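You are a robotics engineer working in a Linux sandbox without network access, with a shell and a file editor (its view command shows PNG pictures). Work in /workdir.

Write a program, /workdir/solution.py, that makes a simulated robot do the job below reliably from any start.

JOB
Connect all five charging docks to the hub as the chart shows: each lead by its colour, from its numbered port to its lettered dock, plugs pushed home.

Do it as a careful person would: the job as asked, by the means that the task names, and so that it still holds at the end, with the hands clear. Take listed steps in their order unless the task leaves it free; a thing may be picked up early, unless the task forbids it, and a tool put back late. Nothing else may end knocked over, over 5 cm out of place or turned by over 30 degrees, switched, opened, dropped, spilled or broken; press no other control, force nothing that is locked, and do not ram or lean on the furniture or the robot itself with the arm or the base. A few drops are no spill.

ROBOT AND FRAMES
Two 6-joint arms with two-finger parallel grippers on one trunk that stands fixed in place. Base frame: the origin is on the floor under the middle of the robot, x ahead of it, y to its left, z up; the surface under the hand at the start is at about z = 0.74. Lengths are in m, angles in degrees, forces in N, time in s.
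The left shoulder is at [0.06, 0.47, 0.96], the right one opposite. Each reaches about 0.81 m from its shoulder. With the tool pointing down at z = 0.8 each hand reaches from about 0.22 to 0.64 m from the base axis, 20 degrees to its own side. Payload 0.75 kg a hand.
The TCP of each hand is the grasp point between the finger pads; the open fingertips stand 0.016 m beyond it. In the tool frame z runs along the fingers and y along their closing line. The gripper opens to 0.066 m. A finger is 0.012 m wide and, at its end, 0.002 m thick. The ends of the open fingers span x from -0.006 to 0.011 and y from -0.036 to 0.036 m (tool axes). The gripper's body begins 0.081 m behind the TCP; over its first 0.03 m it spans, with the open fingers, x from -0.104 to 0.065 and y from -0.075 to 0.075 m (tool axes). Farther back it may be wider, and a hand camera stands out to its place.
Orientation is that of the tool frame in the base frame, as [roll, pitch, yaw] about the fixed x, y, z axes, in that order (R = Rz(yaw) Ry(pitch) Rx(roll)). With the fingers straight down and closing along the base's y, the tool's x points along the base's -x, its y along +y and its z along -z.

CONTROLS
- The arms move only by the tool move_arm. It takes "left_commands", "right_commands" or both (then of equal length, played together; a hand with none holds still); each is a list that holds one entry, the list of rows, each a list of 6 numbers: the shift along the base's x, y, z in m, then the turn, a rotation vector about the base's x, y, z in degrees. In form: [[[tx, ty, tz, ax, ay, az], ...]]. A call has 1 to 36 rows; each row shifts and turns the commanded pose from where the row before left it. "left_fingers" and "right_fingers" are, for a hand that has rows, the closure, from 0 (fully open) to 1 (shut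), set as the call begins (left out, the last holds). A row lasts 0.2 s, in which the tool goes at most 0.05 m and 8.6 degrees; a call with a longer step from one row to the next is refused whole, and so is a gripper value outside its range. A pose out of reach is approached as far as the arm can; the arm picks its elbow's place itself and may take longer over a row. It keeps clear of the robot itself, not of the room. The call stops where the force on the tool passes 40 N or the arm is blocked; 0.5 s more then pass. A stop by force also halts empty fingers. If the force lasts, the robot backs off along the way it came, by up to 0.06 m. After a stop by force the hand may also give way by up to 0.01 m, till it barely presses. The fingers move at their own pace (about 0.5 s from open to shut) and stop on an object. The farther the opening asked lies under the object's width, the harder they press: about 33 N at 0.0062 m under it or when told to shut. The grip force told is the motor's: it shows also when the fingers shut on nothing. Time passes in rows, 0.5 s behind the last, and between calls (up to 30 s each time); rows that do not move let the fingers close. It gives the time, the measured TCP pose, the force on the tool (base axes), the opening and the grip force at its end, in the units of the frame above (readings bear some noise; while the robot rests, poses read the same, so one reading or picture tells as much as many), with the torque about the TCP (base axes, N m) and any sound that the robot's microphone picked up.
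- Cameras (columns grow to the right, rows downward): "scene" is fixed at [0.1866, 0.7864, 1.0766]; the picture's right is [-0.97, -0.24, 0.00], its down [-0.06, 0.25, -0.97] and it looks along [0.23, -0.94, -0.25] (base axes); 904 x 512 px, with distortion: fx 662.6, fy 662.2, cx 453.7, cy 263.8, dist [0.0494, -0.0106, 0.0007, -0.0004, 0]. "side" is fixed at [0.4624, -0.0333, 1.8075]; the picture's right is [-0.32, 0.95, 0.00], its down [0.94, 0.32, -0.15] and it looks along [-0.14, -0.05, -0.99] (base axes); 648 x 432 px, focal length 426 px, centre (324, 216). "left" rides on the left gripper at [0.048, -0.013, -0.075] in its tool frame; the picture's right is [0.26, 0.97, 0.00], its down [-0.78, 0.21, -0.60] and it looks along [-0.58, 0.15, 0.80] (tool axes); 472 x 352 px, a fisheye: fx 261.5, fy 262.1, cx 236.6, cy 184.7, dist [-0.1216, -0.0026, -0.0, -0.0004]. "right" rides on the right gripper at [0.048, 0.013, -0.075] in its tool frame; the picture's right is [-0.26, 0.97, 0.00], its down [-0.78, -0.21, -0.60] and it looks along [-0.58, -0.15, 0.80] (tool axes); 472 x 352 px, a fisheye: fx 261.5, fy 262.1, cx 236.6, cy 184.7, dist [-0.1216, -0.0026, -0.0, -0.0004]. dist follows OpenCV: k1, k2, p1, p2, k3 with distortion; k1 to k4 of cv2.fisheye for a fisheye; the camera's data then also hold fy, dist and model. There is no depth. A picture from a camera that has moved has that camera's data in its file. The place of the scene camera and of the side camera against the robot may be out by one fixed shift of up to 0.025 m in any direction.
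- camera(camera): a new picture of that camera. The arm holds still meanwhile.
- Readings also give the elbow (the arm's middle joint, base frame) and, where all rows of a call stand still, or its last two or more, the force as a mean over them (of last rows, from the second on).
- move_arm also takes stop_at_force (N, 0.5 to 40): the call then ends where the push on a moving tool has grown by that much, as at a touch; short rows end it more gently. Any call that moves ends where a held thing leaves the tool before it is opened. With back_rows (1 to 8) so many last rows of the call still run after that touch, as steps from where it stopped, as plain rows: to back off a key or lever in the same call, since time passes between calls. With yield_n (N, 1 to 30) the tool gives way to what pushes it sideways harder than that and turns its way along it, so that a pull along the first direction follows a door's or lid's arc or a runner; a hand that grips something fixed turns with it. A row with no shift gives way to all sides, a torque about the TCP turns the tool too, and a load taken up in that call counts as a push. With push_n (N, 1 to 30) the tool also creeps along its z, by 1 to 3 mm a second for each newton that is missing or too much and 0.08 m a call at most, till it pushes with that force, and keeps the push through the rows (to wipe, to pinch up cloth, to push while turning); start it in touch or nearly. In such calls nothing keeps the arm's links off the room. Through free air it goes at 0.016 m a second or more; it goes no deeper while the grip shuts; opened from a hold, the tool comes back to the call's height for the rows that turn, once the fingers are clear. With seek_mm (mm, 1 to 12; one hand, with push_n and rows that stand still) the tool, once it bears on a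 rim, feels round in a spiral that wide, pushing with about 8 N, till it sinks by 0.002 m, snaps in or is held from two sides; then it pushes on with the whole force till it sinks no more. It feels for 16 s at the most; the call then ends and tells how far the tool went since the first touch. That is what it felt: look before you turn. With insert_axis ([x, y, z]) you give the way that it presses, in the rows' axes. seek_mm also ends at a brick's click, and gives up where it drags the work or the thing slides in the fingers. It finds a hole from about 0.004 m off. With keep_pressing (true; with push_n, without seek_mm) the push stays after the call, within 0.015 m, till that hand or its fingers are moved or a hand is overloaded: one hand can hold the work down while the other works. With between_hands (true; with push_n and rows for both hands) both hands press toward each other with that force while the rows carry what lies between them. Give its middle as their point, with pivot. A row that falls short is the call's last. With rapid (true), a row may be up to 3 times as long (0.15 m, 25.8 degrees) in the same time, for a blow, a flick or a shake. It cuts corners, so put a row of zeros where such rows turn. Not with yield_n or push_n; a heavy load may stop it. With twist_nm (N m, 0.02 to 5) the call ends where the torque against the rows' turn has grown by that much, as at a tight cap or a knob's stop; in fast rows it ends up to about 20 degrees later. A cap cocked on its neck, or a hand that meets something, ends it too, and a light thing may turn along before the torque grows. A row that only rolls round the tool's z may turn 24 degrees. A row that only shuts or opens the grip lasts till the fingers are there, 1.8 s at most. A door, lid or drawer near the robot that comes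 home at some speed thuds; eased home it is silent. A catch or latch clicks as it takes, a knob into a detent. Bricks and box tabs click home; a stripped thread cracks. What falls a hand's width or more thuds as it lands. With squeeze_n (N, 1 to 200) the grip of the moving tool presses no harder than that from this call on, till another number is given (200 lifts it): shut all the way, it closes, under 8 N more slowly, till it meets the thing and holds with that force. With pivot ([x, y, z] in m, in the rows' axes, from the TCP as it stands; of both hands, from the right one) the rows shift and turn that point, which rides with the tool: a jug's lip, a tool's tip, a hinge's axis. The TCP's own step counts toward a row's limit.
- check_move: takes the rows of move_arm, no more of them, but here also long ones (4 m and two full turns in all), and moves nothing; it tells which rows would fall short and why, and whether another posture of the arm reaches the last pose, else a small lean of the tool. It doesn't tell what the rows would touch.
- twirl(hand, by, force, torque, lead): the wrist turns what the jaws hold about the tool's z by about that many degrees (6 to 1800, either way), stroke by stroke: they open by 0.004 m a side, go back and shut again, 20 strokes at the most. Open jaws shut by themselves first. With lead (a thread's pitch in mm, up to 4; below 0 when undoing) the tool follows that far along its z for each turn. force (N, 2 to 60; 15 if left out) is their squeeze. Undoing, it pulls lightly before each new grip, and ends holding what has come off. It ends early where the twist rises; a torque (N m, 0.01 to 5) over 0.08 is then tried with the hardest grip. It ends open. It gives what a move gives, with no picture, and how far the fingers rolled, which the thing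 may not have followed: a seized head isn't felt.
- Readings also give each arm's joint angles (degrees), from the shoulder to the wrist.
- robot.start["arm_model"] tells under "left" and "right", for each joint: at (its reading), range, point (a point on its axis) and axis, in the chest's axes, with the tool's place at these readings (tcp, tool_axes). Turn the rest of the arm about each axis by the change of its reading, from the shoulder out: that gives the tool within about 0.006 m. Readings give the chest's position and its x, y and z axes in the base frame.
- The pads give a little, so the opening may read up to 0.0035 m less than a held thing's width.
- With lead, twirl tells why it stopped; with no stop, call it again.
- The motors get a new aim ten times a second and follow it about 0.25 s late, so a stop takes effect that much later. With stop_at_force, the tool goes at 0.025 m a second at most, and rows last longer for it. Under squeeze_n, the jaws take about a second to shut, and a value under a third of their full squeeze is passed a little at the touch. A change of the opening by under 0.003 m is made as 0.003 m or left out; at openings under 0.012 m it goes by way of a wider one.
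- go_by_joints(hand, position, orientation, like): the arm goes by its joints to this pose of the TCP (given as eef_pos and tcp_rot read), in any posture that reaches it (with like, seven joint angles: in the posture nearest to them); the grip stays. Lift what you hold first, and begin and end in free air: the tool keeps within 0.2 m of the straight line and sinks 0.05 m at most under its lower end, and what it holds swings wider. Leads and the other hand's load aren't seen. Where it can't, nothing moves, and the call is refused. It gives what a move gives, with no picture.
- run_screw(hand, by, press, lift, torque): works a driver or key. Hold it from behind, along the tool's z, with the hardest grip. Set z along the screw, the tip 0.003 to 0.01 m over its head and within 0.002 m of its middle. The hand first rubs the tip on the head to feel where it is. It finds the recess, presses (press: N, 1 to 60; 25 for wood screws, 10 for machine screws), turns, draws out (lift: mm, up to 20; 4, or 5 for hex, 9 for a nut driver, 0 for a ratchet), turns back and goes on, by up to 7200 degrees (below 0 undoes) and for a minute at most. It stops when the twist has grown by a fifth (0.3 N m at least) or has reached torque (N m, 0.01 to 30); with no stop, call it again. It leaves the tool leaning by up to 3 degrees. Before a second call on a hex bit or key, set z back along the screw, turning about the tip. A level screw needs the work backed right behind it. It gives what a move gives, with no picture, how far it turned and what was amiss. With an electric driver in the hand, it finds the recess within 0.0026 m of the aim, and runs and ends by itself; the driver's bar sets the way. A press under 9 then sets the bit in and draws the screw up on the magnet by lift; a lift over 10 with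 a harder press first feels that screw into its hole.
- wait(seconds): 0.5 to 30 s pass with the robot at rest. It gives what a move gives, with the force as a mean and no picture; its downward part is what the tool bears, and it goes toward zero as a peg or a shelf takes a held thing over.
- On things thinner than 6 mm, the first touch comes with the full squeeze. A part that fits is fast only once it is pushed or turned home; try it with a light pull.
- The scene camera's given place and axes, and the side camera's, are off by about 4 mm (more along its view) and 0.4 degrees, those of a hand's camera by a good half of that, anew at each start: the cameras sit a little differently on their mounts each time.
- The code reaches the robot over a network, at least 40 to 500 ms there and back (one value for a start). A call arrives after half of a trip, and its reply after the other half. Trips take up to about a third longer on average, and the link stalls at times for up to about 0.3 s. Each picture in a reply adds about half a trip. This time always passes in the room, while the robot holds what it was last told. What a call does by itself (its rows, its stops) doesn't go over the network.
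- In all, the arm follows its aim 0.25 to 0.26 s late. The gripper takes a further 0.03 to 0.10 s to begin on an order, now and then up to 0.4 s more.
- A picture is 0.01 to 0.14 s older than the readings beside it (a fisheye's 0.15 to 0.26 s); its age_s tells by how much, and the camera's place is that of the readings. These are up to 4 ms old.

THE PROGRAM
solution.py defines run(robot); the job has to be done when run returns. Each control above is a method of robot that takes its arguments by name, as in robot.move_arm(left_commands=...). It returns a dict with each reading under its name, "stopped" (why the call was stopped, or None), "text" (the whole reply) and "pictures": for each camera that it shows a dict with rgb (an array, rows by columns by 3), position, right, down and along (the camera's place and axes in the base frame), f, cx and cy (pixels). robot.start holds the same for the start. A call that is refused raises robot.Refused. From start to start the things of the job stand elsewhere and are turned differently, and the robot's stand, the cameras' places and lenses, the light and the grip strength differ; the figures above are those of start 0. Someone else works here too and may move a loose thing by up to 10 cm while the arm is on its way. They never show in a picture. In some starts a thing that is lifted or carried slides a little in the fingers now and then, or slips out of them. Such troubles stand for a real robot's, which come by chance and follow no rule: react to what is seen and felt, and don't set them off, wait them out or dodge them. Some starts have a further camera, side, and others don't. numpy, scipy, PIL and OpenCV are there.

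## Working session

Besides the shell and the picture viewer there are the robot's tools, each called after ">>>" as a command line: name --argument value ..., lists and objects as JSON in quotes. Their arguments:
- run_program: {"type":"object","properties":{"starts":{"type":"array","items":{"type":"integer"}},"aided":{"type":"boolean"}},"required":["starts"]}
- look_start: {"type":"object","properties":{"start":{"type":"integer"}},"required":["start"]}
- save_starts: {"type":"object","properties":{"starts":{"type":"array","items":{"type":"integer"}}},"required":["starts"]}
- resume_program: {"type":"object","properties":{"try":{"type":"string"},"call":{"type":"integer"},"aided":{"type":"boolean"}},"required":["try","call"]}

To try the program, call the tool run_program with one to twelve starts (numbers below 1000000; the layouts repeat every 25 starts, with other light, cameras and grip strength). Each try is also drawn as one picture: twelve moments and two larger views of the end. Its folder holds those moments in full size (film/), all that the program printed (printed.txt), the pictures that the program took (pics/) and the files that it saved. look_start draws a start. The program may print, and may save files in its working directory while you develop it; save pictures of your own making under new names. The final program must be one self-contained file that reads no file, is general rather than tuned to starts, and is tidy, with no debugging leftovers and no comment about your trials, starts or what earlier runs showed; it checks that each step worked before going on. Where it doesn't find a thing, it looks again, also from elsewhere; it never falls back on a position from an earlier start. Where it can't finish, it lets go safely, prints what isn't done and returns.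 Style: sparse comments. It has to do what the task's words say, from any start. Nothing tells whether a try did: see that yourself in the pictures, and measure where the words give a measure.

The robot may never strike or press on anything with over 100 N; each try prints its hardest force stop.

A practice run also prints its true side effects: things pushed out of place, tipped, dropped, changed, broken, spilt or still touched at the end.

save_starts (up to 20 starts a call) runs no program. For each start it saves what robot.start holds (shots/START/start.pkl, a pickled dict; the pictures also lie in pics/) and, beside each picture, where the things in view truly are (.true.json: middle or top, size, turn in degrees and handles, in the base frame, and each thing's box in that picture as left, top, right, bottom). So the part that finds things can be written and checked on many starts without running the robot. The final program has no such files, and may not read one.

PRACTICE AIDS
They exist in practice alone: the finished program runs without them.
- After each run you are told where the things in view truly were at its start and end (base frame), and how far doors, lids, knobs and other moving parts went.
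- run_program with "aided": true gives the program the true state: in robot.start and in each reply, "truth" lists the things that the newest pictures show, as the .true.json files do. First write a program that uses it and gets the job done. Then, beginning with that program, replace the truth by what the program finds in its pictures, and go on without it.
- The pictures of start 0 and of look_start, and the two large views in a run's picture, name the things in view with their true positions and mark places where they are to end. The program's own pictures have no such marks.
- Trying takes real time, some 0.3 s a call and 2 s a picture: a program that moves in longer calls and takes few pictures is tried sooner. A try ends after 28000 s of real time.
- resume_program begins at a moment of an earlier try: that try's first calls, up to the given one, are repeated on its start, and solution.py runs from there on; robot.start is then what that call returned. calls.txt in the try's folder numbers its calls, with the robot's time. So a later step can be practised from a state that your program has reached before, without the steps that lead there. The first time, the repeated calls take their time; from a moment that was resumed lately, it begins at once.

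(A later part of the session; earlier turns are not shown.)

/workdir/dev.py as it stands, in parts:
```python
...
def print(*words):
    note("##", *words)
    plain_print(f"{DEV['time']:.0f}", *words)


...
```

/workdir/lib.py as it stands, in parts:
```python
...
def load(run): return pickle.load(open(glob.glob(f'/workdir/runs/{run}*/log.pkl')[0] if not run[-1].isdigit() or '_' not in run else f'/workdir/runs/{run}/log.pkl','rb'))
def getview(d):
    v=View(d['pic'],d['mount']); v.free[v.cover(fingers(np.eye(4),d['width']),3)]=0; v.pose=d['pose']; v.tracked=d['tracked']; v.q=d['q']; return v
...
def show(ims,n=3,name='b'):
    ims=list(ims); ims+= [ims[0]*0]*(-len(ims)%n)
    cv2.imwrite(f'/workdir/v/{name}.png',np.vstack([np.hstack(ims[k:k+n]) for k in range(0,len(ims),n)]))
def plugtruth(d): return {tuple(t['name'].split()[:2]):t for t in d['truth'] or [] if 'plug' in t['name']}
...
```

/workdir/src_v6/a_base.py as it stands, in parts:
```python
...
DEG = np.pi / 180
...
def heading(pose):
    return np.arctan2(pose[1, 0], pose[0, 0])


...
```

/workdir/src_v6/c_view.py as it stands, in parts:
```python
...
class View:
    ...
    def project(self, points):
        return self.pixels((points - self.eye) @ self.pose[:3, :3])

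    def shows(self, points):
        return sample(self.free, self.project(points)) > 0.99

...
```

```bash
cd /workdir; cat src/e_plugs.py
```

```text
# ---------------------------------------------------------------- plugs

# Tints as log(red / green), log(blue / green), against the table's.
TINTS = {"red": (1.18, -0.17), "yellow": (0.31, -1.35), "green": (-0.72, -0.52), "blue": (-0.39, 0.53),
         "white": (0.09, -0.1)}


def turned(*rings):
    """A body of revolution about x, from (x, radius) in mm."""
    angles = np.arange(20) * 18 * DEG
    return np.array([(x, r * np.cos(a), r * np.sin(a)) for x, r in rings for a in angles]) * MM


class Shape:
    """A plug, from the middle of its grip; its tip points along x."""

    def __init__(self, grip, tip, width, height, rise):
        self.grip, self.tip, self.width, self.lift, self.rise = grip, X * tip * MM, width * MM, height * MM / 2, rise
        self.bodies = [grip, turned((-14, 3.95), (-23, 2.85))]
        self.stub = turned((-23, 2), (-38, 2))
        self.rear = np.minimum(grip, (-8 * MM, 1, 1))
        self.travel = (tip - 14.4) * MM

    def lying(self, x, y, yaw, roll=0.0):
        return frame((x, y, TABLE + self.lift + 0.4 * self.width * abs(np.sin(roll))), rot(yaw * Z) @ rot(roll * X))


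ROUNDING = 1.5 * unit(np.array([step for step in np.ndindex(3, 3, 3) if step != (1, 1, 1)]) - 1.0)
SHAPES = {"flat": Shape((box((-12.3, -6.8, -3.15), (12.3, 6.8, 3.15))[:, None] + ROUNDING).reshape(-1, 3) * MM, 21.4, 17, 10, 0.1),
          "round": Shape(turned((-14.2, 5.1), (-13.5, 5.8), (-8, 6.2), (8, 6.2), (13.5, 5.8), (14.2, 5.1)), 20.2, 12, 12, 0.3)}


def tint(rgb, neutral):
    level = np.log((rgb + 5) / (neutral + 5))
    return level[..., ::2] - level[..., 1:2]


def likeness(rgb, neutral, colour):
    """How surely, from 0 to 1, pixels have a lead's colour."""
    shade, wanted = tint(rgb, neutral), np.array(TINTS[colour], np.float32)
    share, size = shade @ wanted / (wanted @ wanted), np.linalg.norm(shade, axis=-1)
    lit = ramp(rgb.max(-1) / neutral.max(-1), 0.2, 0.32)
    if colour == "white":
        return ramp(share, 0.2, 0.55) * ramp(size, 0.42, 0.3) * ramp(rgb[..., 1] / neutral[..., 1], 0.33, 0.45)
    return ramp(share, 0.22, 0.5) * ramp(share * np.linalg.norm(wanted) / (size + 1e-6), 0.82, 0.92) * lit


class Sighting:
    def __init__(self, colour, kind, pose, score, detail):
        self.colour, self.kind, self.pose, self.score, self.detail = colour, kind, pose, score, detail

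    @property
    def place(self):
        return self.pose[:3, 3]

    @property
    def trust(self):
        return (self.score - 0.45) * min(self.detail, 5)


class Plan:
    """A view of the table before the row, redrawn from above at the height of lying plugs, a millimetre to a pixel."""
    CORNER = np.array([0.15, -0.62, TABLE + 5.5 * MM])
    GRID = np.moveaxis(np.mgrid[:450, :1240, :1][..., 0], 0, -1) * MM + CORNER

    def __init__(self, view, front, standing):
        self.view = view
        uv = view.project(self.GRID)
        self.rgb = rgb = sample(view.rgb, uv)
        distance = np.linalg.norm(self.GRID - view.eye, axis=-1)
        self.detail = np.float32((view.eye[2] - TABLE) ** 0.5 / distance ** 1.5)
        self.valid = sample(view.free * ~view.cover(standing, 1), uv) > 0.99
        self.valid &= (self.detail > 1.5) & (view.eye[2] - TABLE > 0.25 * distance) & (self.GRID[..., 0] < front + 0.01)
        bare = rgb[self.valid & (self.GRID[..., 0] > 0.24) & (np.abs(self.GRID[..., 1]) < 0.45)]
        self.neutral = np.median(bare[::7], axis=0) if len(bare) > 1500 else None
        self.colours = {colour: np.zeros(self.valid.shape, np.float32) for colour in TINTS}
        if self.neutral is None:
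            self.valid[:] = False
            return
        around = np.float32(cv2.medianBlur(np.where(self.valid[..., None], rgb, self.neutral).astype(np.uint8), 61))
        for colour, layer in self.colours.items():
            layer[self.valid] = likeness(rgb[self.valid], around[self.valid] if colour == "white" else self.neutral, colour)
        fringes = cv2.dilate(np.maximum(self.colours["red"], self.colours["yellow"]), np.ones((7, 7)))
        lighter = rgb[..., 0] / (around[..., 0] + 1) + 0.3 * ramp(self.detail, 3, 4.2)
        self.colours["white"] *= ramp(lighter, 0.88, 1.08) * ramp(fringes, 0.5, 0.1)

    @classmethod
    def cells(cls, points):
        return (np.asarray(points)[..., 1::-1] - cls.CORNER[1::-1]) / MM

    def at(self, layer, points):
        return sample(np.float32(layer), self.cells(points))

    def overlooks(self, sighting):
        """Whether a plug would show here at least as well as it did."""
        ring = transform(sighting.pose, box((-36, -12, 0), (20, 12, 0)) * MM)
        return self.at(self.valid, ring).min() > 0.99 and self.at(self.detail, sighting.place) > min(3.5, sighting.detail)

    def crossings(self, first, second):
        """Where two leads cross, each place with a value: above 0 if the first runs unbroken, below 0 if the second."""
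        layers = [blur(self.colours[colour], 1.5) for colour in (first, second)]
        cells = np.argwhere(np.min([cv2.dilate(layer, np.ones((15, 15))) for layer in layers], axis=0) > 0.3)[:, ::-1]
        if not len(cells):
            return []
        angles, found = np.arange(0, 180, 7.5) * DEG, []
        ways = np.c_[np.cos(angles), np.sin(angles)]
        rays = ways[:, None, None] * np.array([[-14, -11, -8], [8, 11, 14]])[..., None]
        runs = np.array([sample(layer, cells[:, None, None, None] + rays).mean(3).prod(2) ** 0.5 for layer in layers])
        clarity = runs.max(2).prod(0) * ramp(np.abs(np.sin(np.subtract(*angles[runs.argmax(2)]))), 0.2, 0.6)
        while clarity.max() > 0.1:
            best = clarity.argmax()
            grid = cells[best] + np.moveaxis(np.mgrid[-12:12.1:0.5, -12:12.1:0.5], 0, -1) @ ways[runs[:, best].argmax(1)]
            contrast = sample(self.rgb, grid)
            contrast -= np.median(contrast, axis=(0, 1))
            looks = [np.average(contrast, (0, 1), sample(layer, grid) ** 3 + 1e-6) for layer in layers]
            one, other = np.moveaxis(contrast @ np.linalg.pinv(looks), -1, 0)[:, 10:-10, 10:-10]
            lead = np.clip(one.max(1).min(), 0, 1) - np.clip(other.max(0).min(), 0, 1)
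            found.append((self.GRID[cells[best, 1], cells[best, 0], :2], float(lead * ramp(clarity[best], 0.1, 0.4))))
            clarity[np.linalg.norm(cells - cells[best], axis=1) < 25] = 0
        return found

    def stencils(self, shape, pose, half, shaded):
        """Where a plug at this pose shows, with or without its shaded side, and a band round it."""
        whole, lit = np.zeros((2, 6 * half + 3, 6 * half + 3), np.uint8)
        for body in shape.bodies + [shape.stub]:
            rays = transform(pose, body) - self.view.eye
            hits = self.view.eye + rays * (self.CORNER[2] - self.view.eye[2]) / rays[:, 2:]
            corners = np.int32(3 * (self.cells(hits) - self.cells(pose[:3, 3]) + half) + 1.5)
            cv2.fillConvexPoly(whole, cv2.convexHull(corners), 1)
            cv2.fillConvexPoly(lit, cv2.convexHull(corners[shaded | (body[:, 2] > 0.4 * body[:, 2].max())]), 1)
        band = cv2.dilate(whole, np.ones((37, 37))) - whole
        return [cv2.resize(np.float32(mask), (2 * half + 1,) * 2, interpolation=cv2.INTER_AREA) for mask in (lit, band)]

    def plugs(self, colour):
        """The plugs of a colour that lie in sight, surest first."""
        half, slack, layer, found = 46, 10, self.colours[colour], []
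        hidden = np.max([~self.valid] + [other for other in self.colours.values() if other is not layer], axis=0)
        evidence = np.pad(np.maximum(layer, 0.4 * hidden), half + slack, constant_values=0.4)
        thickness = blur(layer, 7) * (blur(layer, 3) > 0.7)
        cable = cv2.dilate(layer, np.ones((3, 3)))
        yaws = np.arange(0, 360, 4) * DEG
        rays = np.c_[np.cos(yaws), np.sin(yaws), 0 * yaws][:, None] * np.arange(16, 37)[:, None] * -MM
        for _ in range(5):
            row, column = np.unravel_index(thickness.argmax(), thickness.shape)
            if thickness[row, column] < 0.35:
                break
            cv2.circle(thickness, (int(column), int(row)), 20, 0, -1)
            window = evidence[row:, column:][:2 * (half + slack) + 1, :2 * (half + slack) + 1]

            def trial(kind, yaw):
                pose = SHAPES[kind].lying(*self.GRID[row, column, :2], yaw)
                lit, band = self.stencils(SHAPES[kind], pose, half, colour != "white")
                inside, outside = (cv2.matchTemplate(window, mask, cv2.TM_CCORR) for mask in (lit, band))
                scores = inside / (lit.sum() + outside)
                step = np.array(np.unravel_index(scores.argmax(), scores.shape)) - slack
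                return Sighting(colour, kind, shifted(pose, np.r_[step, 0] * MM), scores.max(), self.detail[row, column])

            tails = self.at(cable, self.GRID[row, column] + rays).mean(1)
            if tails.max() > 0.45:
                rough = [max((trial(kind, yaws[tails.argmax()] + turn * DEG) for turn in range(-24, 25, 8)),
                             key=lambda s: s.score) for kind in SHAPES]
                found.append(max((trial(s.kind, heading(s.pose) + turn * DEG) for s in rough for turn in (-3, 0, 3)),
                                 key=lambda s: s.score))
        found = sorted((s for s in found if s.score > 0.58), key=lambda s: -s.score)
        return [s for k, s in enumerate(found) if all(np.linalg.norm(s.place - t.place) > 16 * MM for t in found[:k])]


def contour(view, shape, pose):
    """Points on the plug's silhouette, with their tangents and outward directions."""
    bodies, pieces = [transform(pose, body) for body in shape.bodies + [shape.stub]], []
    for index, body in enumerate(bodies[:-1]):
        ring = view.outline(body)
        ring = np.vstack([ring, ring[:1]])
        way = np.r_[0, np.cumsum(np.linalg.norm(np.diff(view.project(ring), axis=0), axis=1))]
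        marks = np.linspace(0, way[-1], int(np.clip(way[-1] / 3, 12, 60)), endpoint=False)
        points, ahead = (np.stack([np.interp(marks + k, way, ring[:, axis], period=way[-1]) for axis in range(3)], 1)
                         for k in (0, 0.5))
        clear = view.free * ~view.cover(bodies[:index] + bodies[index + 1:], 2)
        sight = unit(points - view.eye)
        outward = sight - unit(body.mean(0) - view.eye)
        pieces.append(np.stack([points, unit(ahead - points), outward])[:, sample(clear, view.project(points)) > 0.99])
    return np.concatenate(pieces, 1)


def fit_plug(view, neutral, colour, kind, expected, spread, start=None, reaches=(7, 5, 3, 2, 2)):
    """Fits a plug's pose to its silhouette; spread is the doubt along and about its own axes.

    Gives the pose and the share of the silhouette that fits.
    """
    pose, prior, share = expected if start is None else start, np.diag(np.asarray(spread) ** -2.0), 0
    soft = 16 * np.sqrt(view.rgb)
    for reach in reaches:
        points, tangents, outward = contour(view, SHAPES[kind], pose)
        if len(points) < 12:
            return expected, 0
        uv, normal = view.normals(points, tangents, outward)
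        steps, lines = across(uv, normal, reach)
        profile = sample(soft, lines).mean(0)
        own = likeness((profile / 16) ** 2, neutral, colour)
        beyond = 1 - np.roll(own, -9, 1)
        if colour == "white":
            beyond = np.maximum(beyond, 0.7 * ramp(np.roll(profile, 9, 1) / (np.roll(profile, -9, 1) + 1), 1.05, 1.2)[..., 0])
        change = 4 * np.linalg.norm(gaussian_filter1d(profile, 2.5, axis=1, order=1), axis=2)
        offset, height = peak(steps, change * gaussian_filter1d(np.roll(own, 9, 1) * beyond, 3), reach)
        target, local = uv + offset[:, None] * normal, transform(inverse(pose), points)
        for _ in range(3):
            residual, gradient = view.misfit(transform(pose, local), target, normal)
            gradient = gradient @ pose[:3, :3]
            jacobian = np.c_[gradient, np.cross(local, gradient)]
            weight = np.minimum(height / 5, 1) ** 2 * robust(residual, 0.7 * reach)
            away = twist(np.eye(4), inverse(expected) @ pose)
            step = -np.linalg.solve((jacobian.T * weight) @ jacobian + prior, jacobian.T @ (weight * residual) + prior @ away)
            pose = pose @ twisted(np.eye(4), step)
        share = weight.mean()
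    return pose, share
```

```bash
cd /workdir; cat src/b_arm.py; bash lg.sh 023_start115 | head -24; cat dev.py
```

```text
# ---------------------------------------------------------------- arm

class Arm:
    """Drives one soft arm to poses as its motors read them, making up for friction and sag."""
    PLAY = np.radians([0.28, 0.68, 0.42, 0.14, 0.07, 0.26])
    STIFFNESS = np.array([1.25, 3.5, 3.5, 1.2, 4.0, 1.0]) / DEG
    SCATTER = np.radians([0.1, 0.17, 0.22, 0.3, 0.25, 0.35])
    MOST_LOAD = 6.3 * DEG
    OPEN = 0.066

    def __init__(self, robot, side):
        self.robot, self.side = robot, side
        self.sign = 1 if side == "left" else -1
        self.chain, self.heard = Chain(robot.start, side), set()
        self.sense(robot.start)
        self.aim, self.way, self.slack = self.q.copy(), np.zeros(6), np.zeros(6)
        self.nominal = self.mount = inverse(self.pose) @ picture_pose(robot.start["pictures"][side])
        self.droop = np.r_[0, 0, 8 * MM, np.radians([0, -0.5, 0, -0.95, -0.3, 0])]
        self.droop_cov = np.diag(np.r_[np.full(3, 3 * MM), np.radians([1, 1, 0.5, 0.3, 0.3, 0.2])] ** 2)
        self.rest = self.chain.solve(tool_pose((0.35, 0.25 * self.sign, 0.95), 0, 15 * DEG), self.q)

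    def sense(self, reply):
        def reading(name):
            return reply[f"{self.side}_{name}"]
        turn = Rotation.from_euler("xyz", reading("tcp_rot"), degrees=True).as_matrix()
        self.pose = frame(reading("eef_pos"), turn)
        joints = np.radians(reading("joint angles"))[Chain.JOINTS]
        self.q, self.flipped = self.chain.solve(self.pose, joints), joints[4] < 0
        self.width, self.force = reading("width"), np.array(reading("wrist_force"))
        self.stopped = reply.get("stopped")
        sounds = " ".join(line for line in reply.get("text", "").splitlines() if "heard" in line)
        self.heard |= {sound for sound in ("snap", "pop") if sound in sounds}

    def droop_terms(self, q):
        """Joint offsets from the aim, per unit of a fixed pose offset and of gravity's sag."""
        pose, jacobian = self.chain.forward(q)
        terms = np.zeros((6, 9))
        terms[:, :6] = np.linalg.solve(jacobian.T @ jacobian + 1e-5 * np.eye(6), jacobian.T)
        terms[:, 3:6] = terms[:, 3:6] @ pose[:3, :3]
        terms[[1, 2, 4], [6, 7, 8]] = jacobian[2, [1, 2, 4]] / [0.4, 0.4, 0.1]
        return terms

    def aim_for(self, q, way):
        """The aim that leaves the joints at q when they come along way."""
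        return q - self.droop_terms(q) @ self.droop + np.clip(way / (0.1 * DEG), -1, 1) * self.PLAY

    def send(self, aims, opening=None, still=0, **options):
        rows, last = [], self.chain.forward(self.aim)[0]
        for aim in aims:
            pose = self.chain.forward(aim)[0]
            step = twist(last, pose)
            count = int(max(np.linalg.norm(step[:3]) / 0.048, np.linalg.norm(step[3:]) / (8.3 * DEG))) + 1
            rows += [np.r_[step[:3], step[3:] / DEG] / count] * count
            last = pose
        rows = np.array(rows + [np.zeros(6)] * still)
        if opening is not None:
            options[f"{self.side}_fingers"] = float(1 - opening / self.OPEN)
        for part in np.array_split(rows, -(-len(rows) // 36)):
            try:
                reply = self.robot.move_arm(**{f"{self.side}_commands": [part.tolist()]}, **options)
            except self.robot.Refused as refusal:
                raise Trouble(f"a move was refused: {refusal}")
            self.sense(reply)
            if self.stopped or "out of reach" in reply["text"]:
                self.restart(1 if self.stopped else 4)
                self.stopped = self.stopped or "out of reach"
                return
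        if aims:
            self.aim = aims[-1]

    def restart(self, doubt):
        """After a move that was cut short, the aim is about where the arm stands."""
        self.aim, self.droop[:6] = self.q.copy(), 0
        self.droop_cov[:6, :6] += np.diag(np.r_[np.full(3, 2 * MM), np.full(3, 0.5 * DEG)] ** 2) * doubt ** 2

    def unflip(self):
        """Brings a wrist that has bent backward into its usual posture."""
        angles = Rotation.from_matrix(self.pose[:3, :3]).as_euler("xyz", degrees=True)
        try:
            self.sense(self.robot.go_by_joints(hand=self.side, position=self.pose[:3, 3].tolist(), orientation=angles.tolist(),
                                               like=np.insert(self.q / DEG, 2, 0).tolist()))
        except self.robot.Refused as refusal:
            raise Trouble(f"a move was refused: {refusal}")
        self.restart(4)

    def learn(self, way):
        moved = np.abs(way) > 0.1 * DEG
        terms = self.droop_terms(self.q)[moved]
        error = (self.q - self.aim + np.sign(way) * self.PLAY)[moved] - terms @ self.droop
        self.droop_cov += np.diag(np.r_[np.full(3, 0.25 * MM), np.full(3, 0.05 * DEG), np.zeros(3)] ** 2)
        spread = terms @ self.droop_cov @ terms.T + np.diag(self.SCATTER[moved] ** 2)
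        if error @ np.linalg.solve(spread, error) < 60:
            gain = self.droop_cov @ terms.T @ np.linalg.inv(spread)
            self.droop = self.droop + gain @ error
            self.droop_cov = self.droop_cov - gain @ terms @ self.droop_cov

    def move(self, *poses, step=0.035, opening=None, still=0, free=True):
        """Goes through the poses in straight lines, slowing toward the last."""
        path, last = [self.q], self.pose
        for pose in poses:
            if self.chain.stretch(pose) > Chain.REACH + 0.008:
                raise Trouble("a pose is out of reach")
            change = twist(last, pose)
            rows = max(np.linalg.norm(change[:3]) / step, np.linalg.norm(change[3:]) / (6.5 * DEG))
            easing = pose is poses[-1] and rows > 1.5
            count = int(rows * (1.5 if easing else 1)) + 1
            for t in np.arange(1, count + 1) / count:
                path.append(self.chain.solve(twisted(last, change * (t * t * (3 - 2 * t) if easing else t)), path[-1]))
            last = pose
        aims, way = [], np.zeros(6)
        for before, q in zip(path, path[1:]):
            way = q - before + np.clip(way, -0.1 * DEG, 0.1 * DEG) * (np.abs(q - before) < 0.1 * DEG)
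            aims.append(self.aim_for(q, way))
        self.send(aims, opening, still)
        if self.stopped:
            raise Trouble(f"the {self.side} arm was stopped: {self.stopped}")
        if free:
            self.learn(way if len(aims) > 1 else self.q - path[0])
        self.way, ran = np.sign(way), (np.abs(self.q - path[0]) > 0.15 * DEG) & free
        self.slack = np.where(ran, self.aim - self.q - self.way * self.PLAY, -self.droop_terms(self.q) @ self.droop)

    def creep(self, pose, rows=2, free=True):
        """A short step on from the last move, for which the joints are expected to trail as they just did."""
        q, before = self.chain.solve(pose, self.q), self.q
        self.way = np.where(np.abs(q - before) > 0.03 * DEG, np.sign(q - before), self.way)
        aim = q + self.slack + self.way * self.PLAY
        self.send([self.aim + (aim - self.aim) * (row + 1) / rows for row in range(rows)])
        ran = ((self.q - before) * self.way > 0.05 * DEG) & free
        self.slack += 0.5 * ran * (self.aim - self.q - self.way * self.PLAY - self.slack)

    def press(self, pose, push):
        """Holds the pose and presses with the force push, slanting it where the shoulder is too weak."""
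        q = self.chain.solve(pose, self.q)
        give = self.chain.forward(q)[1][:3] / self.STIFFNESS
        excess = push @ give[:, 0] - np.clip(push @ give[:, 0], -self.MOST_LOAD, self.MOST_LOAD)
        load = (push - excess / give[1, 0] * Y) @ give
        aim = q + self.slack + self.way * self.PLAY + load * min(1, self.MOST_LOAD / np.abs(load).max())
        self.send([(self.aim + aim) / 2, aim], still=1)

    def relieve(self, force):
        """Takes this force off what the tool bears on."""
        self.send([self.aim + force @ self.chain.forward(self.q)[1][:3] / self.STIFFNESS])

    def grip(self, opening):
        self.send([], opening, still=1)

    def picture(self):
        return self.robot.camera(camera=self.side)["pictures"][self.side]

    def view(self):
        """A new picture with the joint angles it belongs to; the fingers are masked."""
        picture = self.picture()
        view = View(picture, self.mount)
        self.pose = picture_pose(picture) @ inverse(self.nominal)
        self.q = self.chain.solve(self.pose, self.q)
        view.arm, view.q = self, self.q
        view.free[view.cover(fingers(np.eye(4), self.width), 3)] = 0
        return view
== 023_start115

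rr A L22 418 84 7 via 400.3, 110 , 0 @0
yf 1 L22 422 21 11 @1
wf 5 R8 430 -143 -32 via 320.3, -220 , 43 @2
yr C R22 444 -68 -12 @3
br B R8 395 -441 -36 via 400.3, -490 , 0 @4
bf 4 R8 445 -368 -33 via 440.3, -450 , 0 @5
wf 5 R28 321 -222 11
## a cable lies across wf
wf 5 righttug 28 322 -223 8 via 320.3, -290 , 0
## !! Rhand out of reach, approached as far as the arm can: row 2 row 2: the arm would meet the robo
## !! Rhand out of reach, approached as far as the arm can: row 4 row 4: the arm would meet the robo
## the Rarm was stopped: out of reach
wf 5 righttug 22 330 -218 11 via 320.3, -70 , 0
## !! Rhand out of reach, approached as far as the arm can: row 4 row 4: the arm would meet the robo
## the Rarm was stopped: out of reach
wf 5 righttug 22 330 -219 7 via 320.3, -70 , 0
## !! Rhand out of reach, approached as far as the arm can: row 4 row 4: the arm would meet the robo
## the Rarm was stopped: out of reach
wf 5 righttug 22 330 -218 9 via 320.3, -70 , 0
## !! Rhand out of reach, approached as far as the arm can: row 4 row 4: the arm would meet the robo
## the Rarm was stopped: out of reach
wf 5 righttug 22 330 -221 3 via 320.3, -70 , 0


import pickle, time, traceback
np.set_printoptions(precision=1, suppress=True, linewidth=200)
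DEV = dict(views=[], calls=0, time=0, over=[])
LIMIT = 1200


LOG = open("notes.txt", "w")
plain_print = print


def note(*words):
    plain_print(*[round(w, 1) if isinstance(w, float) else w for w in words], flush=True, file=LOG)


def print(*words):
    note("##", *words)
    plain_print(f"{DEV['time']:.0f}", *words)


def overtime():
    return DEV["time"] > LIMIT


def overhead():
    try:
        rgb = DEV["robot"].camera(camera="side")["pictures"]["side"]["rgb"]
    except Exception:
        return
    DEV["calls"] += 1
    DEV["over"].append(rgb)
    note(f"      [over {len(DEV['over']) - 1}]")


def keep(work, view):
    view.index = len(DEV["views"])
    note(f"      [view {view.index} call {DEV['calls']} t {DEV['time']:.0f} {view.arm.side} fit {view.fit:.2f}]")
    DEV["views"].append(dict(pic=DEV["pic"], truth=DEV["truth"], side=view.arm.side, q=view.q, pose=view.pose, mount=view.arm.mount,
                             width=view.arm.width, tracked=view.tracked, state=work.bench.state.copy(), cov=work.bench.cov.astype(np.float32),
                             places=work.bench.places(), marks=[], home=[(p.colour, p.kind) for p in work.plugs if p.home],
                             seen={(p.colour, p.kind): p.seen.pose for p in work.plugs if p.seen}, neutral=work.neutral.get(view.arm)))


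def mark(view, plug, pose):
    DEV["views"][view.index]["marks"].append((plug.colour, plug.kind, pose))


class Spy:
    def __init__(self, robot):
        self.robot, self.start, self.Refused = robot, robot.start, robot.Refused
        DEV["robot"] = robot

    def camera(self, camera):
        reply = self.robot.camera(camera=camera)
        DEV["pic"], DEV["truth"] = reply["pictures"][camera], reply.get("truth")
        DEV["calls"] += 1
        return reply

    def go_by_joints(self, **options):
        print("      !! go_by_joints")
        return self.robot.go_by_joints(**options)

    def move_arm(self, **options):
        reply = self.robot.move_arm(**options)
        DEV["calls"] += 1
        DEV["time"] = reply.get("time", 0)
        for line in reply["text"].splitlines():
            if "heard" in line and "snap" not in line or "out of reach" in line:
                print("      !!", line)
        if reply.get("stopped"):
            side = "left" if "left_commands" in options else "right"
            note("      STOP", DEV["calls"], side, reply["stopped"], np.array(reply[side + "_eef_pos"]) * 1000, reply[side + "_joint angles"], reply[side + "_wrist_force"])
        return reply


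plain_run = run


def run(robot):
    try:
        plain_run(Spy(robot))
    except Exception:
        traceback.print_exc()
        print(traceback.format_exc())
    start = {k: v for k, v in robot.start.items()}
    pickle.dump(dict(views=DEV["views"], start=start, over=DEV["over"]), open("log.pkl", "wb"))
    print("calls", DEV["calls"], "time", DEV["time"], "cpu", time.process_time())
```

```bash
cd /workdir; grep -n -A14 'a cable lies across the white' runs/023_start115/notes.txt | cut -c1-200 | head -44; sed -n '/^class Chain/,$p' src/a_base.py; python3 ov.py 4 023_start115:3,4,5,6,7,8,9,10
```

```text
142:## a cable lies across the white lead's flat plug
143-the white lead's flat plug 5 righttug 28 from [ 322. -223.  745.] 8 via (array([ 320.3, -290. ]), 0)
144-      [view 49 call 158 t 203 right fit 0.59]
145-  locate flat score 0.77 det 4.6 share 0.83 clutter 0 [ 322.6 -222.6  745.6] 9.1 roll 0.0 moved [0.6 0.4 0.6]
146-  down [0.8 0.9 2.1] [-10.7  -7.5  19.3]
147-  eased [5.7 7.2 4.7] [-1.2 -0.8  0.6]
148-  down [0.6 1.8 2.1] [-7.8 -6.9 16.3]
149-  eased [3.3 7.3 4.1] [-2.1 -0.5  1.3]
150-  tug 0.0 0.0 w 1.8
151-##       !! right hand out of reach, approached as far as the arm can: row 2 (row 2: the arm would meet the robot's body; short by 0.007 m and 0.0 degrees)
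152-      [view 50 call 171 t 217 right fit 0.60]
153-##       !! right hand out of reach, approached as far as the arm can: row 4 (row 4: the arm would meet the robot's body; short by 0.012 m and 0.0 degrees)
154-## the right arm was stopped: out of reach
155-      [view 51 call 176 t 223 right fit 0.62]
156-the white lead's flat plug 5 righttug 22 from [ 330. -218.  745.] 11 via (array([320.3, -70. ]), 0)
class Chain:
    """Kinematics of one arm."""
    JOINTS = [0, 1, 3, 4, 5, 6]
    REACH = 0.588

    def __init__(self, start, side):
        model = start["arm_model"][side]
        chest = from_axes(start["chest position"], start["chest axes"])
        self.zero = np.radians(model["at"])[self.JOINTS]
        self.limits = np.radians(model["range"])[self.JOINTS]
        self.points = transform(chest, np.array(model["point"])[self.JOINTS])
        self.axes = unit(np.array(model["axis"])[self.JOINTS]) @ chest[:3, :3].T
        self.tool = chest @ from_axes(model["tcp"], model["tool_axes"])
        self.wrist = transform(inverse(self.tool), self.points[4])

    def forward(self, q):
        """The tool's pose and its Jacobian."""
        turn, shift, axes, points = np.eye(3), np.zeros(3), [], []
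        for axis, point, angle in zip(self.axes, self.points, q - self.zero):
            axes.append(turn @ axis)
            points.append(turn @ point + shift)
            turn = turn @ rot(axis * angle)
            shift = points[-1] - turn @ point
        pose = frame(shift, turn) @ self.tool
        return pose, np.vstack([np.cross(axes, pose[:3, 3] - points).T, np.transpose(axes)])

    def solve(self, pose, q):
        q = np.array(q)
        for _ in range(40):
            now, jacobian = self.forward(q)
            error = twist(now, pose)
            if np.abs(error).max() < 1e-6:
                break
            step = np.linalg.solve(jacobian.T @ jacobian + 1e-6 * np.eye(6), jacobian.T @ error)
            q += step * min(1, 0.5 / np.abs(step).max())
        if q[4] < 0:
            q[3:] = q[3] + np.pi, -q[4], q[5] + np.pi
        return (q + np.pi) % (2 * np.pi) - np.pi

    def stretch(self, pose):
        return np.linalg.norm(transform(pose, self.wrist) - self.points[1])

    def stages(self, start, end, q):
        """Poses on the line between two, turned so that the wrist neither straightens nor meets a limit."""
        first, last = self.solve(start, q), self.solve(end, q)
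        shares = np.linspace(0, 1, int(np.abs(last - first)[3:].max() / (50 * DEG)) + 2)[1:-1]
        return [frame(start[:3, 3] + share * (end - start)[:3, 3], self.forward(first + share * (last - first))[0][:3, :3])
                for share in shares]

    def leeway(self, pose, q):
        """How far the posture is from full stretch, the trunk, joint limits and a straight wrist; below 0 is unusable."""
        room = min(self.REACH - self.stretch(pose), np.linalg.norm(transform(pose, self.wrist)[:2]) - 0.155) / 0.03
        if room < 0:
            return room
        q = self.solve(pose, q)
        if np.abs(twist(self.forward(q)[0], pose)).max() > 1e-4:
            return -1.0
        limit = np.minimum(q - self.limits[:, 0], self.limits[:, 1] - q).min()
        return min(room, (limit - 6 * DEG) / (15 * DEG), (q[4] - 12 * DEG) / (15 * DEG))
```

View /workdir/v/b.png

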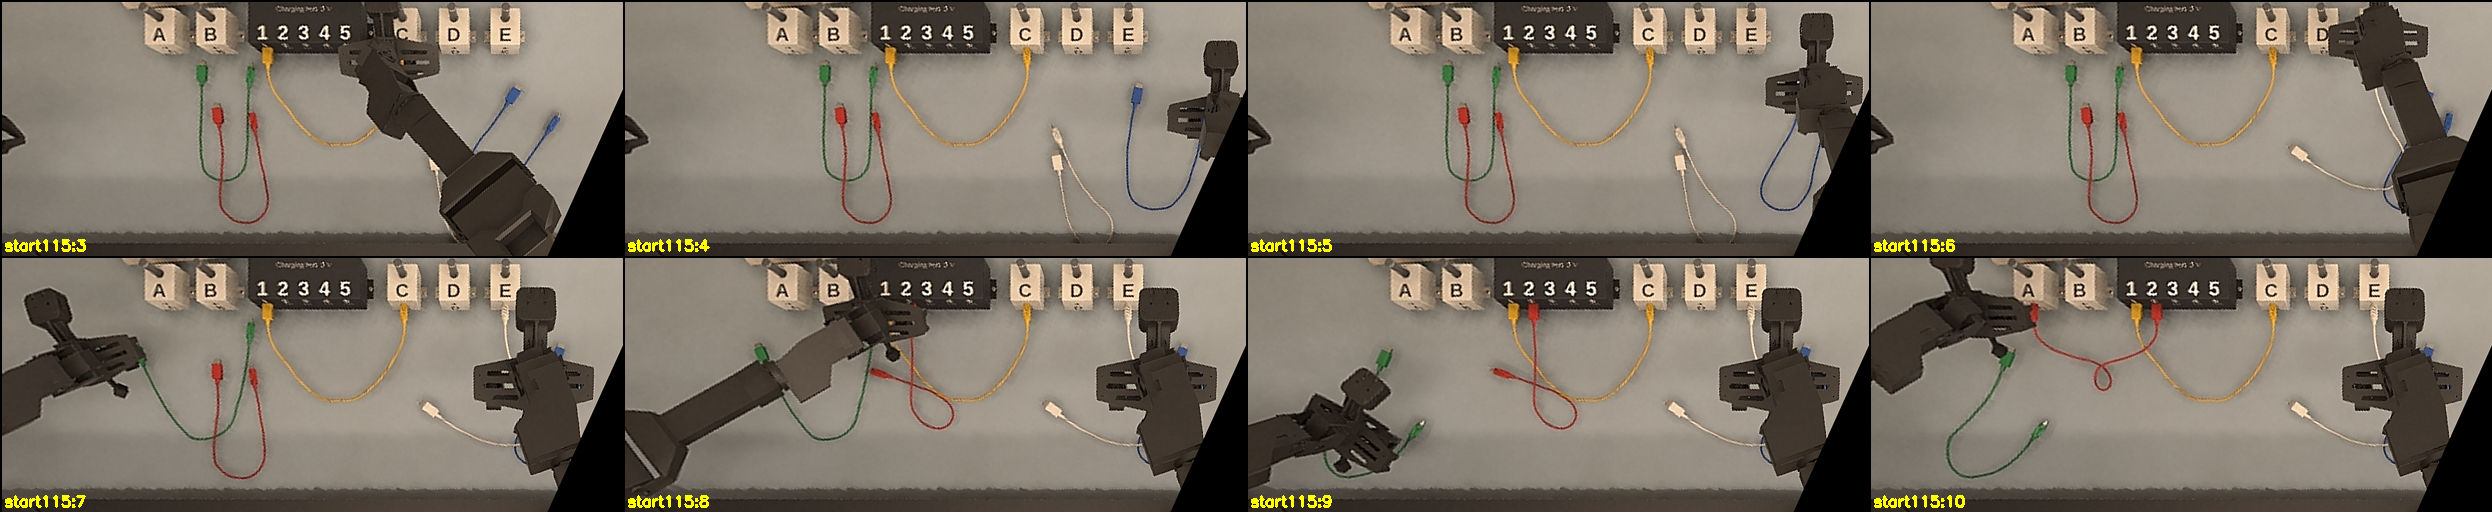

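```bash
cd /workdir; cat lib.py | head -50; cat v2.py; grep -n 'cannot be taken up' runs/023_start118/notes.txt; grep -A12 'cannot be taken up' runs/023_start118/notes.txt | head -16 | cut -c1-120; grep -h -B6 'would meet' runs/022_start95/notes.txt | cut -c1-160
```

```text
import pickle,time,sys,glob,re
for f in sorted(glob.glob('/workdir/src/[a-z]_*.py')): exec(compile(open(f).read(),f,'exec'))
np.set_printoptions(precision=1,suppress=True,linewidth=200)
def note(*a): pass
def keep(*a): pass
def mark(*a): pass
class Rb: pass
OFF={0:-.05,1:-.05,16:-.05,23:-.05,9:-.1,10:.05,20:.05,12:.1,18:.1}
def load(run): return pickle.load(open(glob.glob(f'/workdir/runs/{run}*/log.pkl')[0] if not run[-1].isdigit() or '_' not in run else f'/workdir/runs/{run}/log.pkl','rb'))
def getview(d):
    v=View(d['pic'],d['mount']); v.free[v.cover(fingers(np.eye(4),d['width']),3)]=0; v.pose=d['pose']; v.tracked=d['tracked']; v.q=d['q']; return v
def draw(d,k=1.0,crop=None,txt='',marks=True):
    v=getview(d); im=cv2.resize(v.rgb[...,::-1],None,fx=k,fy=k,interpolation=cv2.INTER_CUBIC); im=(np.clip(im/255,0,1)**0.75*255).astype(np.uint8)
    for c,kind,pose in d['marks']*marks:
        for u in v.project(np.vstack([contour(v,SHAPES[kind],pose)[0],transform(pose,SHAPES[kind].tip)])): cv2.circle(im,((u+0.5)*k-0.5).round().astype(int),0 if k<2 else 1,(255,0,255),-1)
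    if crop: im=im[int(crop[1]*k):int(crop[3]*k),int(crop[0]*k):int(crop[2]*k)]
    im=np.ascontiguousarray(im[::-1,::-1]); cv2.putText(im,str(txt),(4,16),0,0.55,(0,255,255),2); return im
def show(ims,n=3,name='b'):
    ims=list(ims); ims+= [ims[0]*0]*(-len(ims)%n)
    cv2.imwrite(f'/workdir/v/{name}.png',np.vstack([np.hstack(ims[k:k+n]) for k in range(0,len(ims),n)]))
def plugtruth(d): return {tuple(t['name'].split()[:2]):t for t in d['truth'] or [] if 'plug' in t['name']}
def getplan(d):
    v=getview(d); pl=d['places']; st=[b+p for part,p in zip([Hub]+[Dock]*5,pl) for b in part.BODIES]; return Plan(v,pl[:,0].min(),st)
exec(open('/workdir/lib.py').read())
ims=[]
for a in sys.argv[1:]:
    run,idx=a.split(':'); D=load(run)
    for i in idx.split(','): ims.append(draw(D['views'][int(i)],1.0,None,f'{run[4:]}:{i}'))
show(ims,3)
279:## the red lead's round plug cannot be taken up
313:## the red lead's round plug cannot be taken up
347:## the red lead's round plug cannot be taken up
378:## the red lead's round plug cannot be taken up
## the red lead's round plug cannot be taken up
      [view 96 call 334 t 472 left fit 0.62]
      [view 97 call 336 t 474 left fit 0.63]
      [view 98 call 338 t 477 left fit 0.67]
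      [view 99 call 340 t 481 left fit -inf]
      [view 100 call 342 t 484 left fit 0.60]
      [view 101 call 344 t 486 left fit 0.44]
      [view 102 call 346 t 490 left fit 0.68]
      [view 103 call 348 t 493 left fit -inf]
      [view 104 call 350 t 498 left fit 0.72]
      [view 105 call 352 t 501 left fit 0.63]
      [view 106 call 354 t 503 left fit 0.62]
      [view 107 call 356 t 507 left fit 0.68]
--
## the red lead's round plug cannot be taken up
      [view 129 call 402 t 577 left fit 0.58]
      [view 76 call 298 t 460 right fit 0.65]
  inspect share 0.86 [ 0.9 -0.1 -0.1  0.   0.6  0.4] w 10.5
      [view 77 call 300 t 464 right fit 0.52]
      [view 78 call 304 t 470 right fit 0.60]
      [over 11]
the blue lead's flat plug 4 right 46 from [309. -75. 745.] 16 via None
##       !! right hand out of reach, approached as far as the arm can: row 10 (row 10: the arm would meet the robot's body; short by 0.008 m and 0.0 degrees)
```

```bash
cd /workdir; python3 v2.py 023_start118:93,94,95,96,97,98,99,100,101; python3 -c "
exec(open('/workdir/lib.py').read())
D=load('023_start118')
for i in range(93,108):
    d=D['views'][i]; t=plugtruth(d).get(('red','round')); s=d['seen'].get(('red','round'))
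    print(i,d['pose'][:3,3]*1000,t and (np.array(t['centre'])*1000,t['yaw']+90),s is not None and (s[:3,3]*1000,round(heading(s)/DEG)))
"
```

```text
93 [333.8 255.5 888.9] (array([294., 170., 746.]), 269.0) (array([299., 202., 746.]), -29)
94 [245.6 418.6 861. ] (array([185., 396., 746.]), 137.0) (array([297., 168., 746.]), -92)
95 [232.2 434.7 884.6] (array([184., 391., 746.]), 139.0) (array([297., 168., 746.]), -92)
96 [207.1 336.5 954.1] (array([184., 391., 746.]), 139.0) False
97 [206.  425.  952.4] (array([184., 391., 746.]), 139.0) False
98 [209.  246.4 949.3] (array([184., 391., 746.]), 139.0) False
99 [206.9 515.7 952.6] (array([184., 391., 746.]), 139.0) False
100 [276.1 340.2 969.5] (array([184., 391., 746.]), 139.0) False
101 [277.2 426.  973.2] (array([184., 391., 746.]), 139.0) False
102 [277.6 247.2 969.6] (array([184., 391., 746.]), 139.0) False
103 [276.2 517.4 969.1] (array([184., 391., 746.]), 139.0) False
104 [195.2 155.9 941.5] (array([184., 391., 746.]), 139.0) False
105 [343.1 339.  941.3] (array([184., 391., 746.]), 139.0) False
106 [346.2 425.4 942.8] (array([184., 391., 746.]), 139.0) False
107 [265.4 156.  960.7] (array([184., 391., 746.]), 139.0) False
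```

View /workdir/v/b.png

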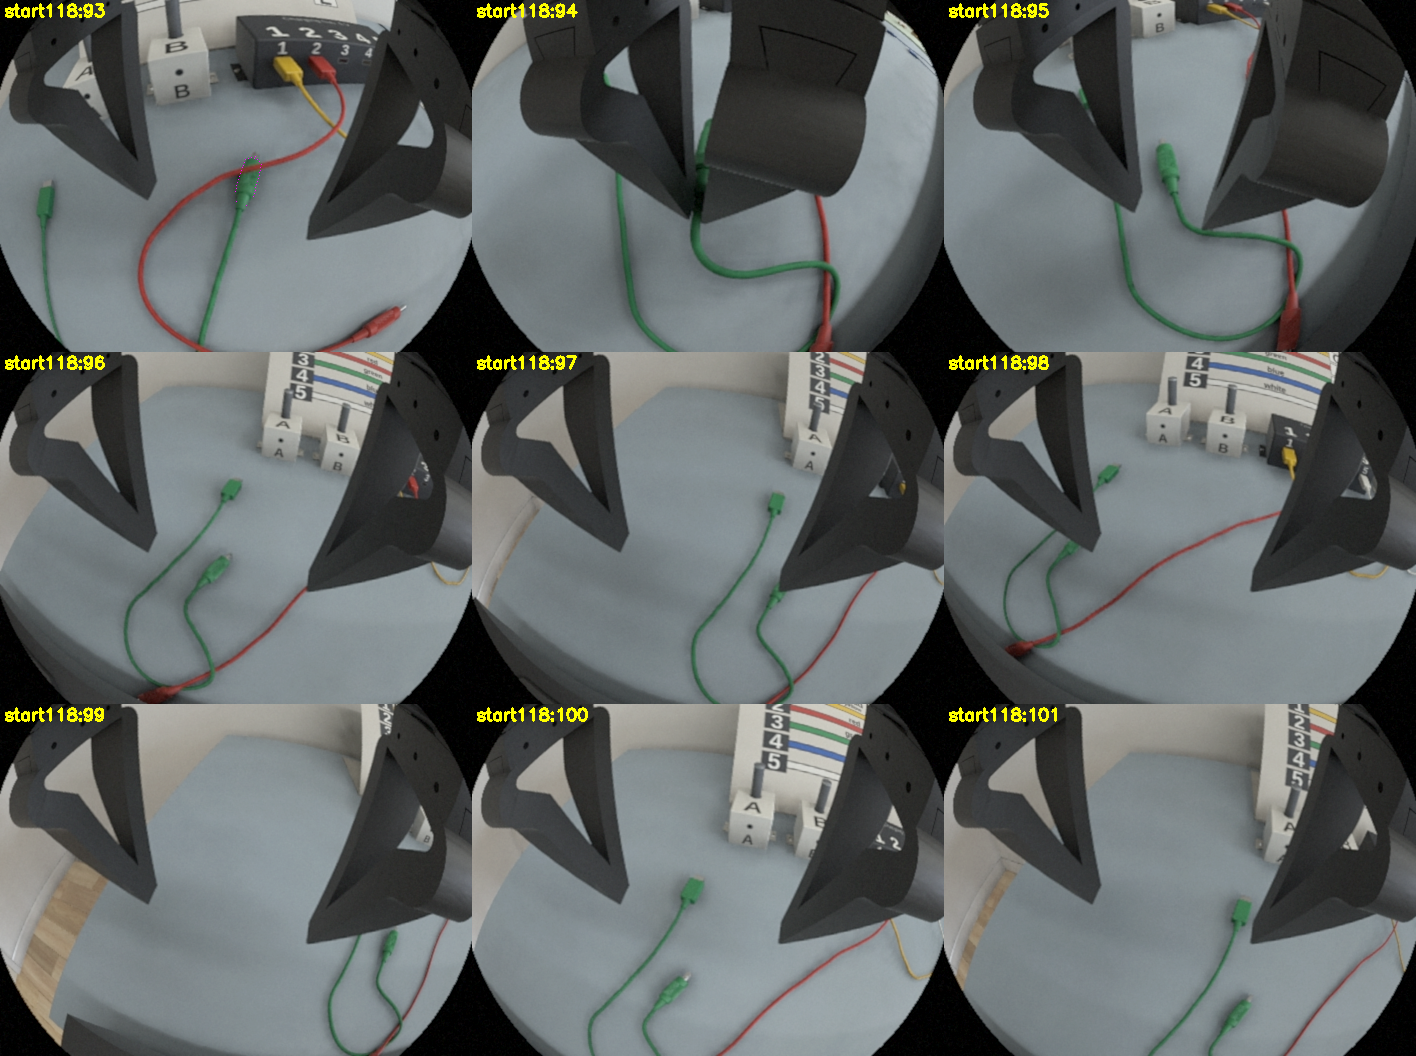

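```bash
cd /workdir; ls runs | tr '\n' ' ' | cut -c1-700; echo; cat > y5.py <<'E'
exec(open('/workdir/lib.py').read())
D=load('023_start106'); ims=[]; last=None
for i,d in enumerate(D['views']):
    t=plugtruth(d).get(('blue','flat'))
    if t:
        c=np.array(t['centre']); dist=np.linalg.norm(c-d['pose'][:3,3]); key=(round(c[0]*100),round(c[1]*100),round(c[2]*500),round(t['yaw']/20))
        v=getview(d)
        if dist<0.15 and key!=last and v.shows(c[None]).all():
            last=key; u=v.project(c[None])[0]; im=cv2.getRectSubPix(np.float32(v.rgb[...,::-1]),(84,84),tuple(map(float,u))); im=cv2.resize((np.clip(im/255,0,1)**0.6*255).astype(np.uint8)[::-1,::-1],None,fx=3,fy=3,interpolation=cv2.INTER_CUBIC)
            cv2.putText(im,f"{i} z{c[2]*1000:.0f} yaw{t['yaw']+90:.0f}",(4,16),0,0.55,(0,255,255),2); ims.append(im)
print(len(ims),t and t); show(ims[:18],6)
E
python3 y5.py
```

```text
003_start0 004_start0 005_start0 006_start0 007_start0 008_start0 009_start0 010_start1 010_start2 011_start12 011_start17 011_start20 011_start3 011_start7 011_start9 012_start12 012_start3 013_start12 013_start3 014_start0 014_start10 014_start2 014_start3 015_start0 015_start10 015_start12 015_start2 015_start24 015_start3 015_start5 015_start9 016_start0 017_start0 017_start1 017_start18 017_start4 017_start5 017_start8 018_start10 018_start11 018_start2 018_start26 018_start3 018_start6 018_start7 018_start9 019_start11 019_start13 019_start14 019_start15 020_start13 020_start16 020_start19 020_start21 020_start22 020_start23 020_start36 020_start49 021_start51 021_start53 021_start56 0

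13 {'name': 'blue flat plug', 'centre': [0.327, -0.042, 0.745], 'size': [0.017, 0.01, 0.047], 'yaw': 13.0, 'tilt': 90, 'foot_top_z': [0.74, 0.75]}
```

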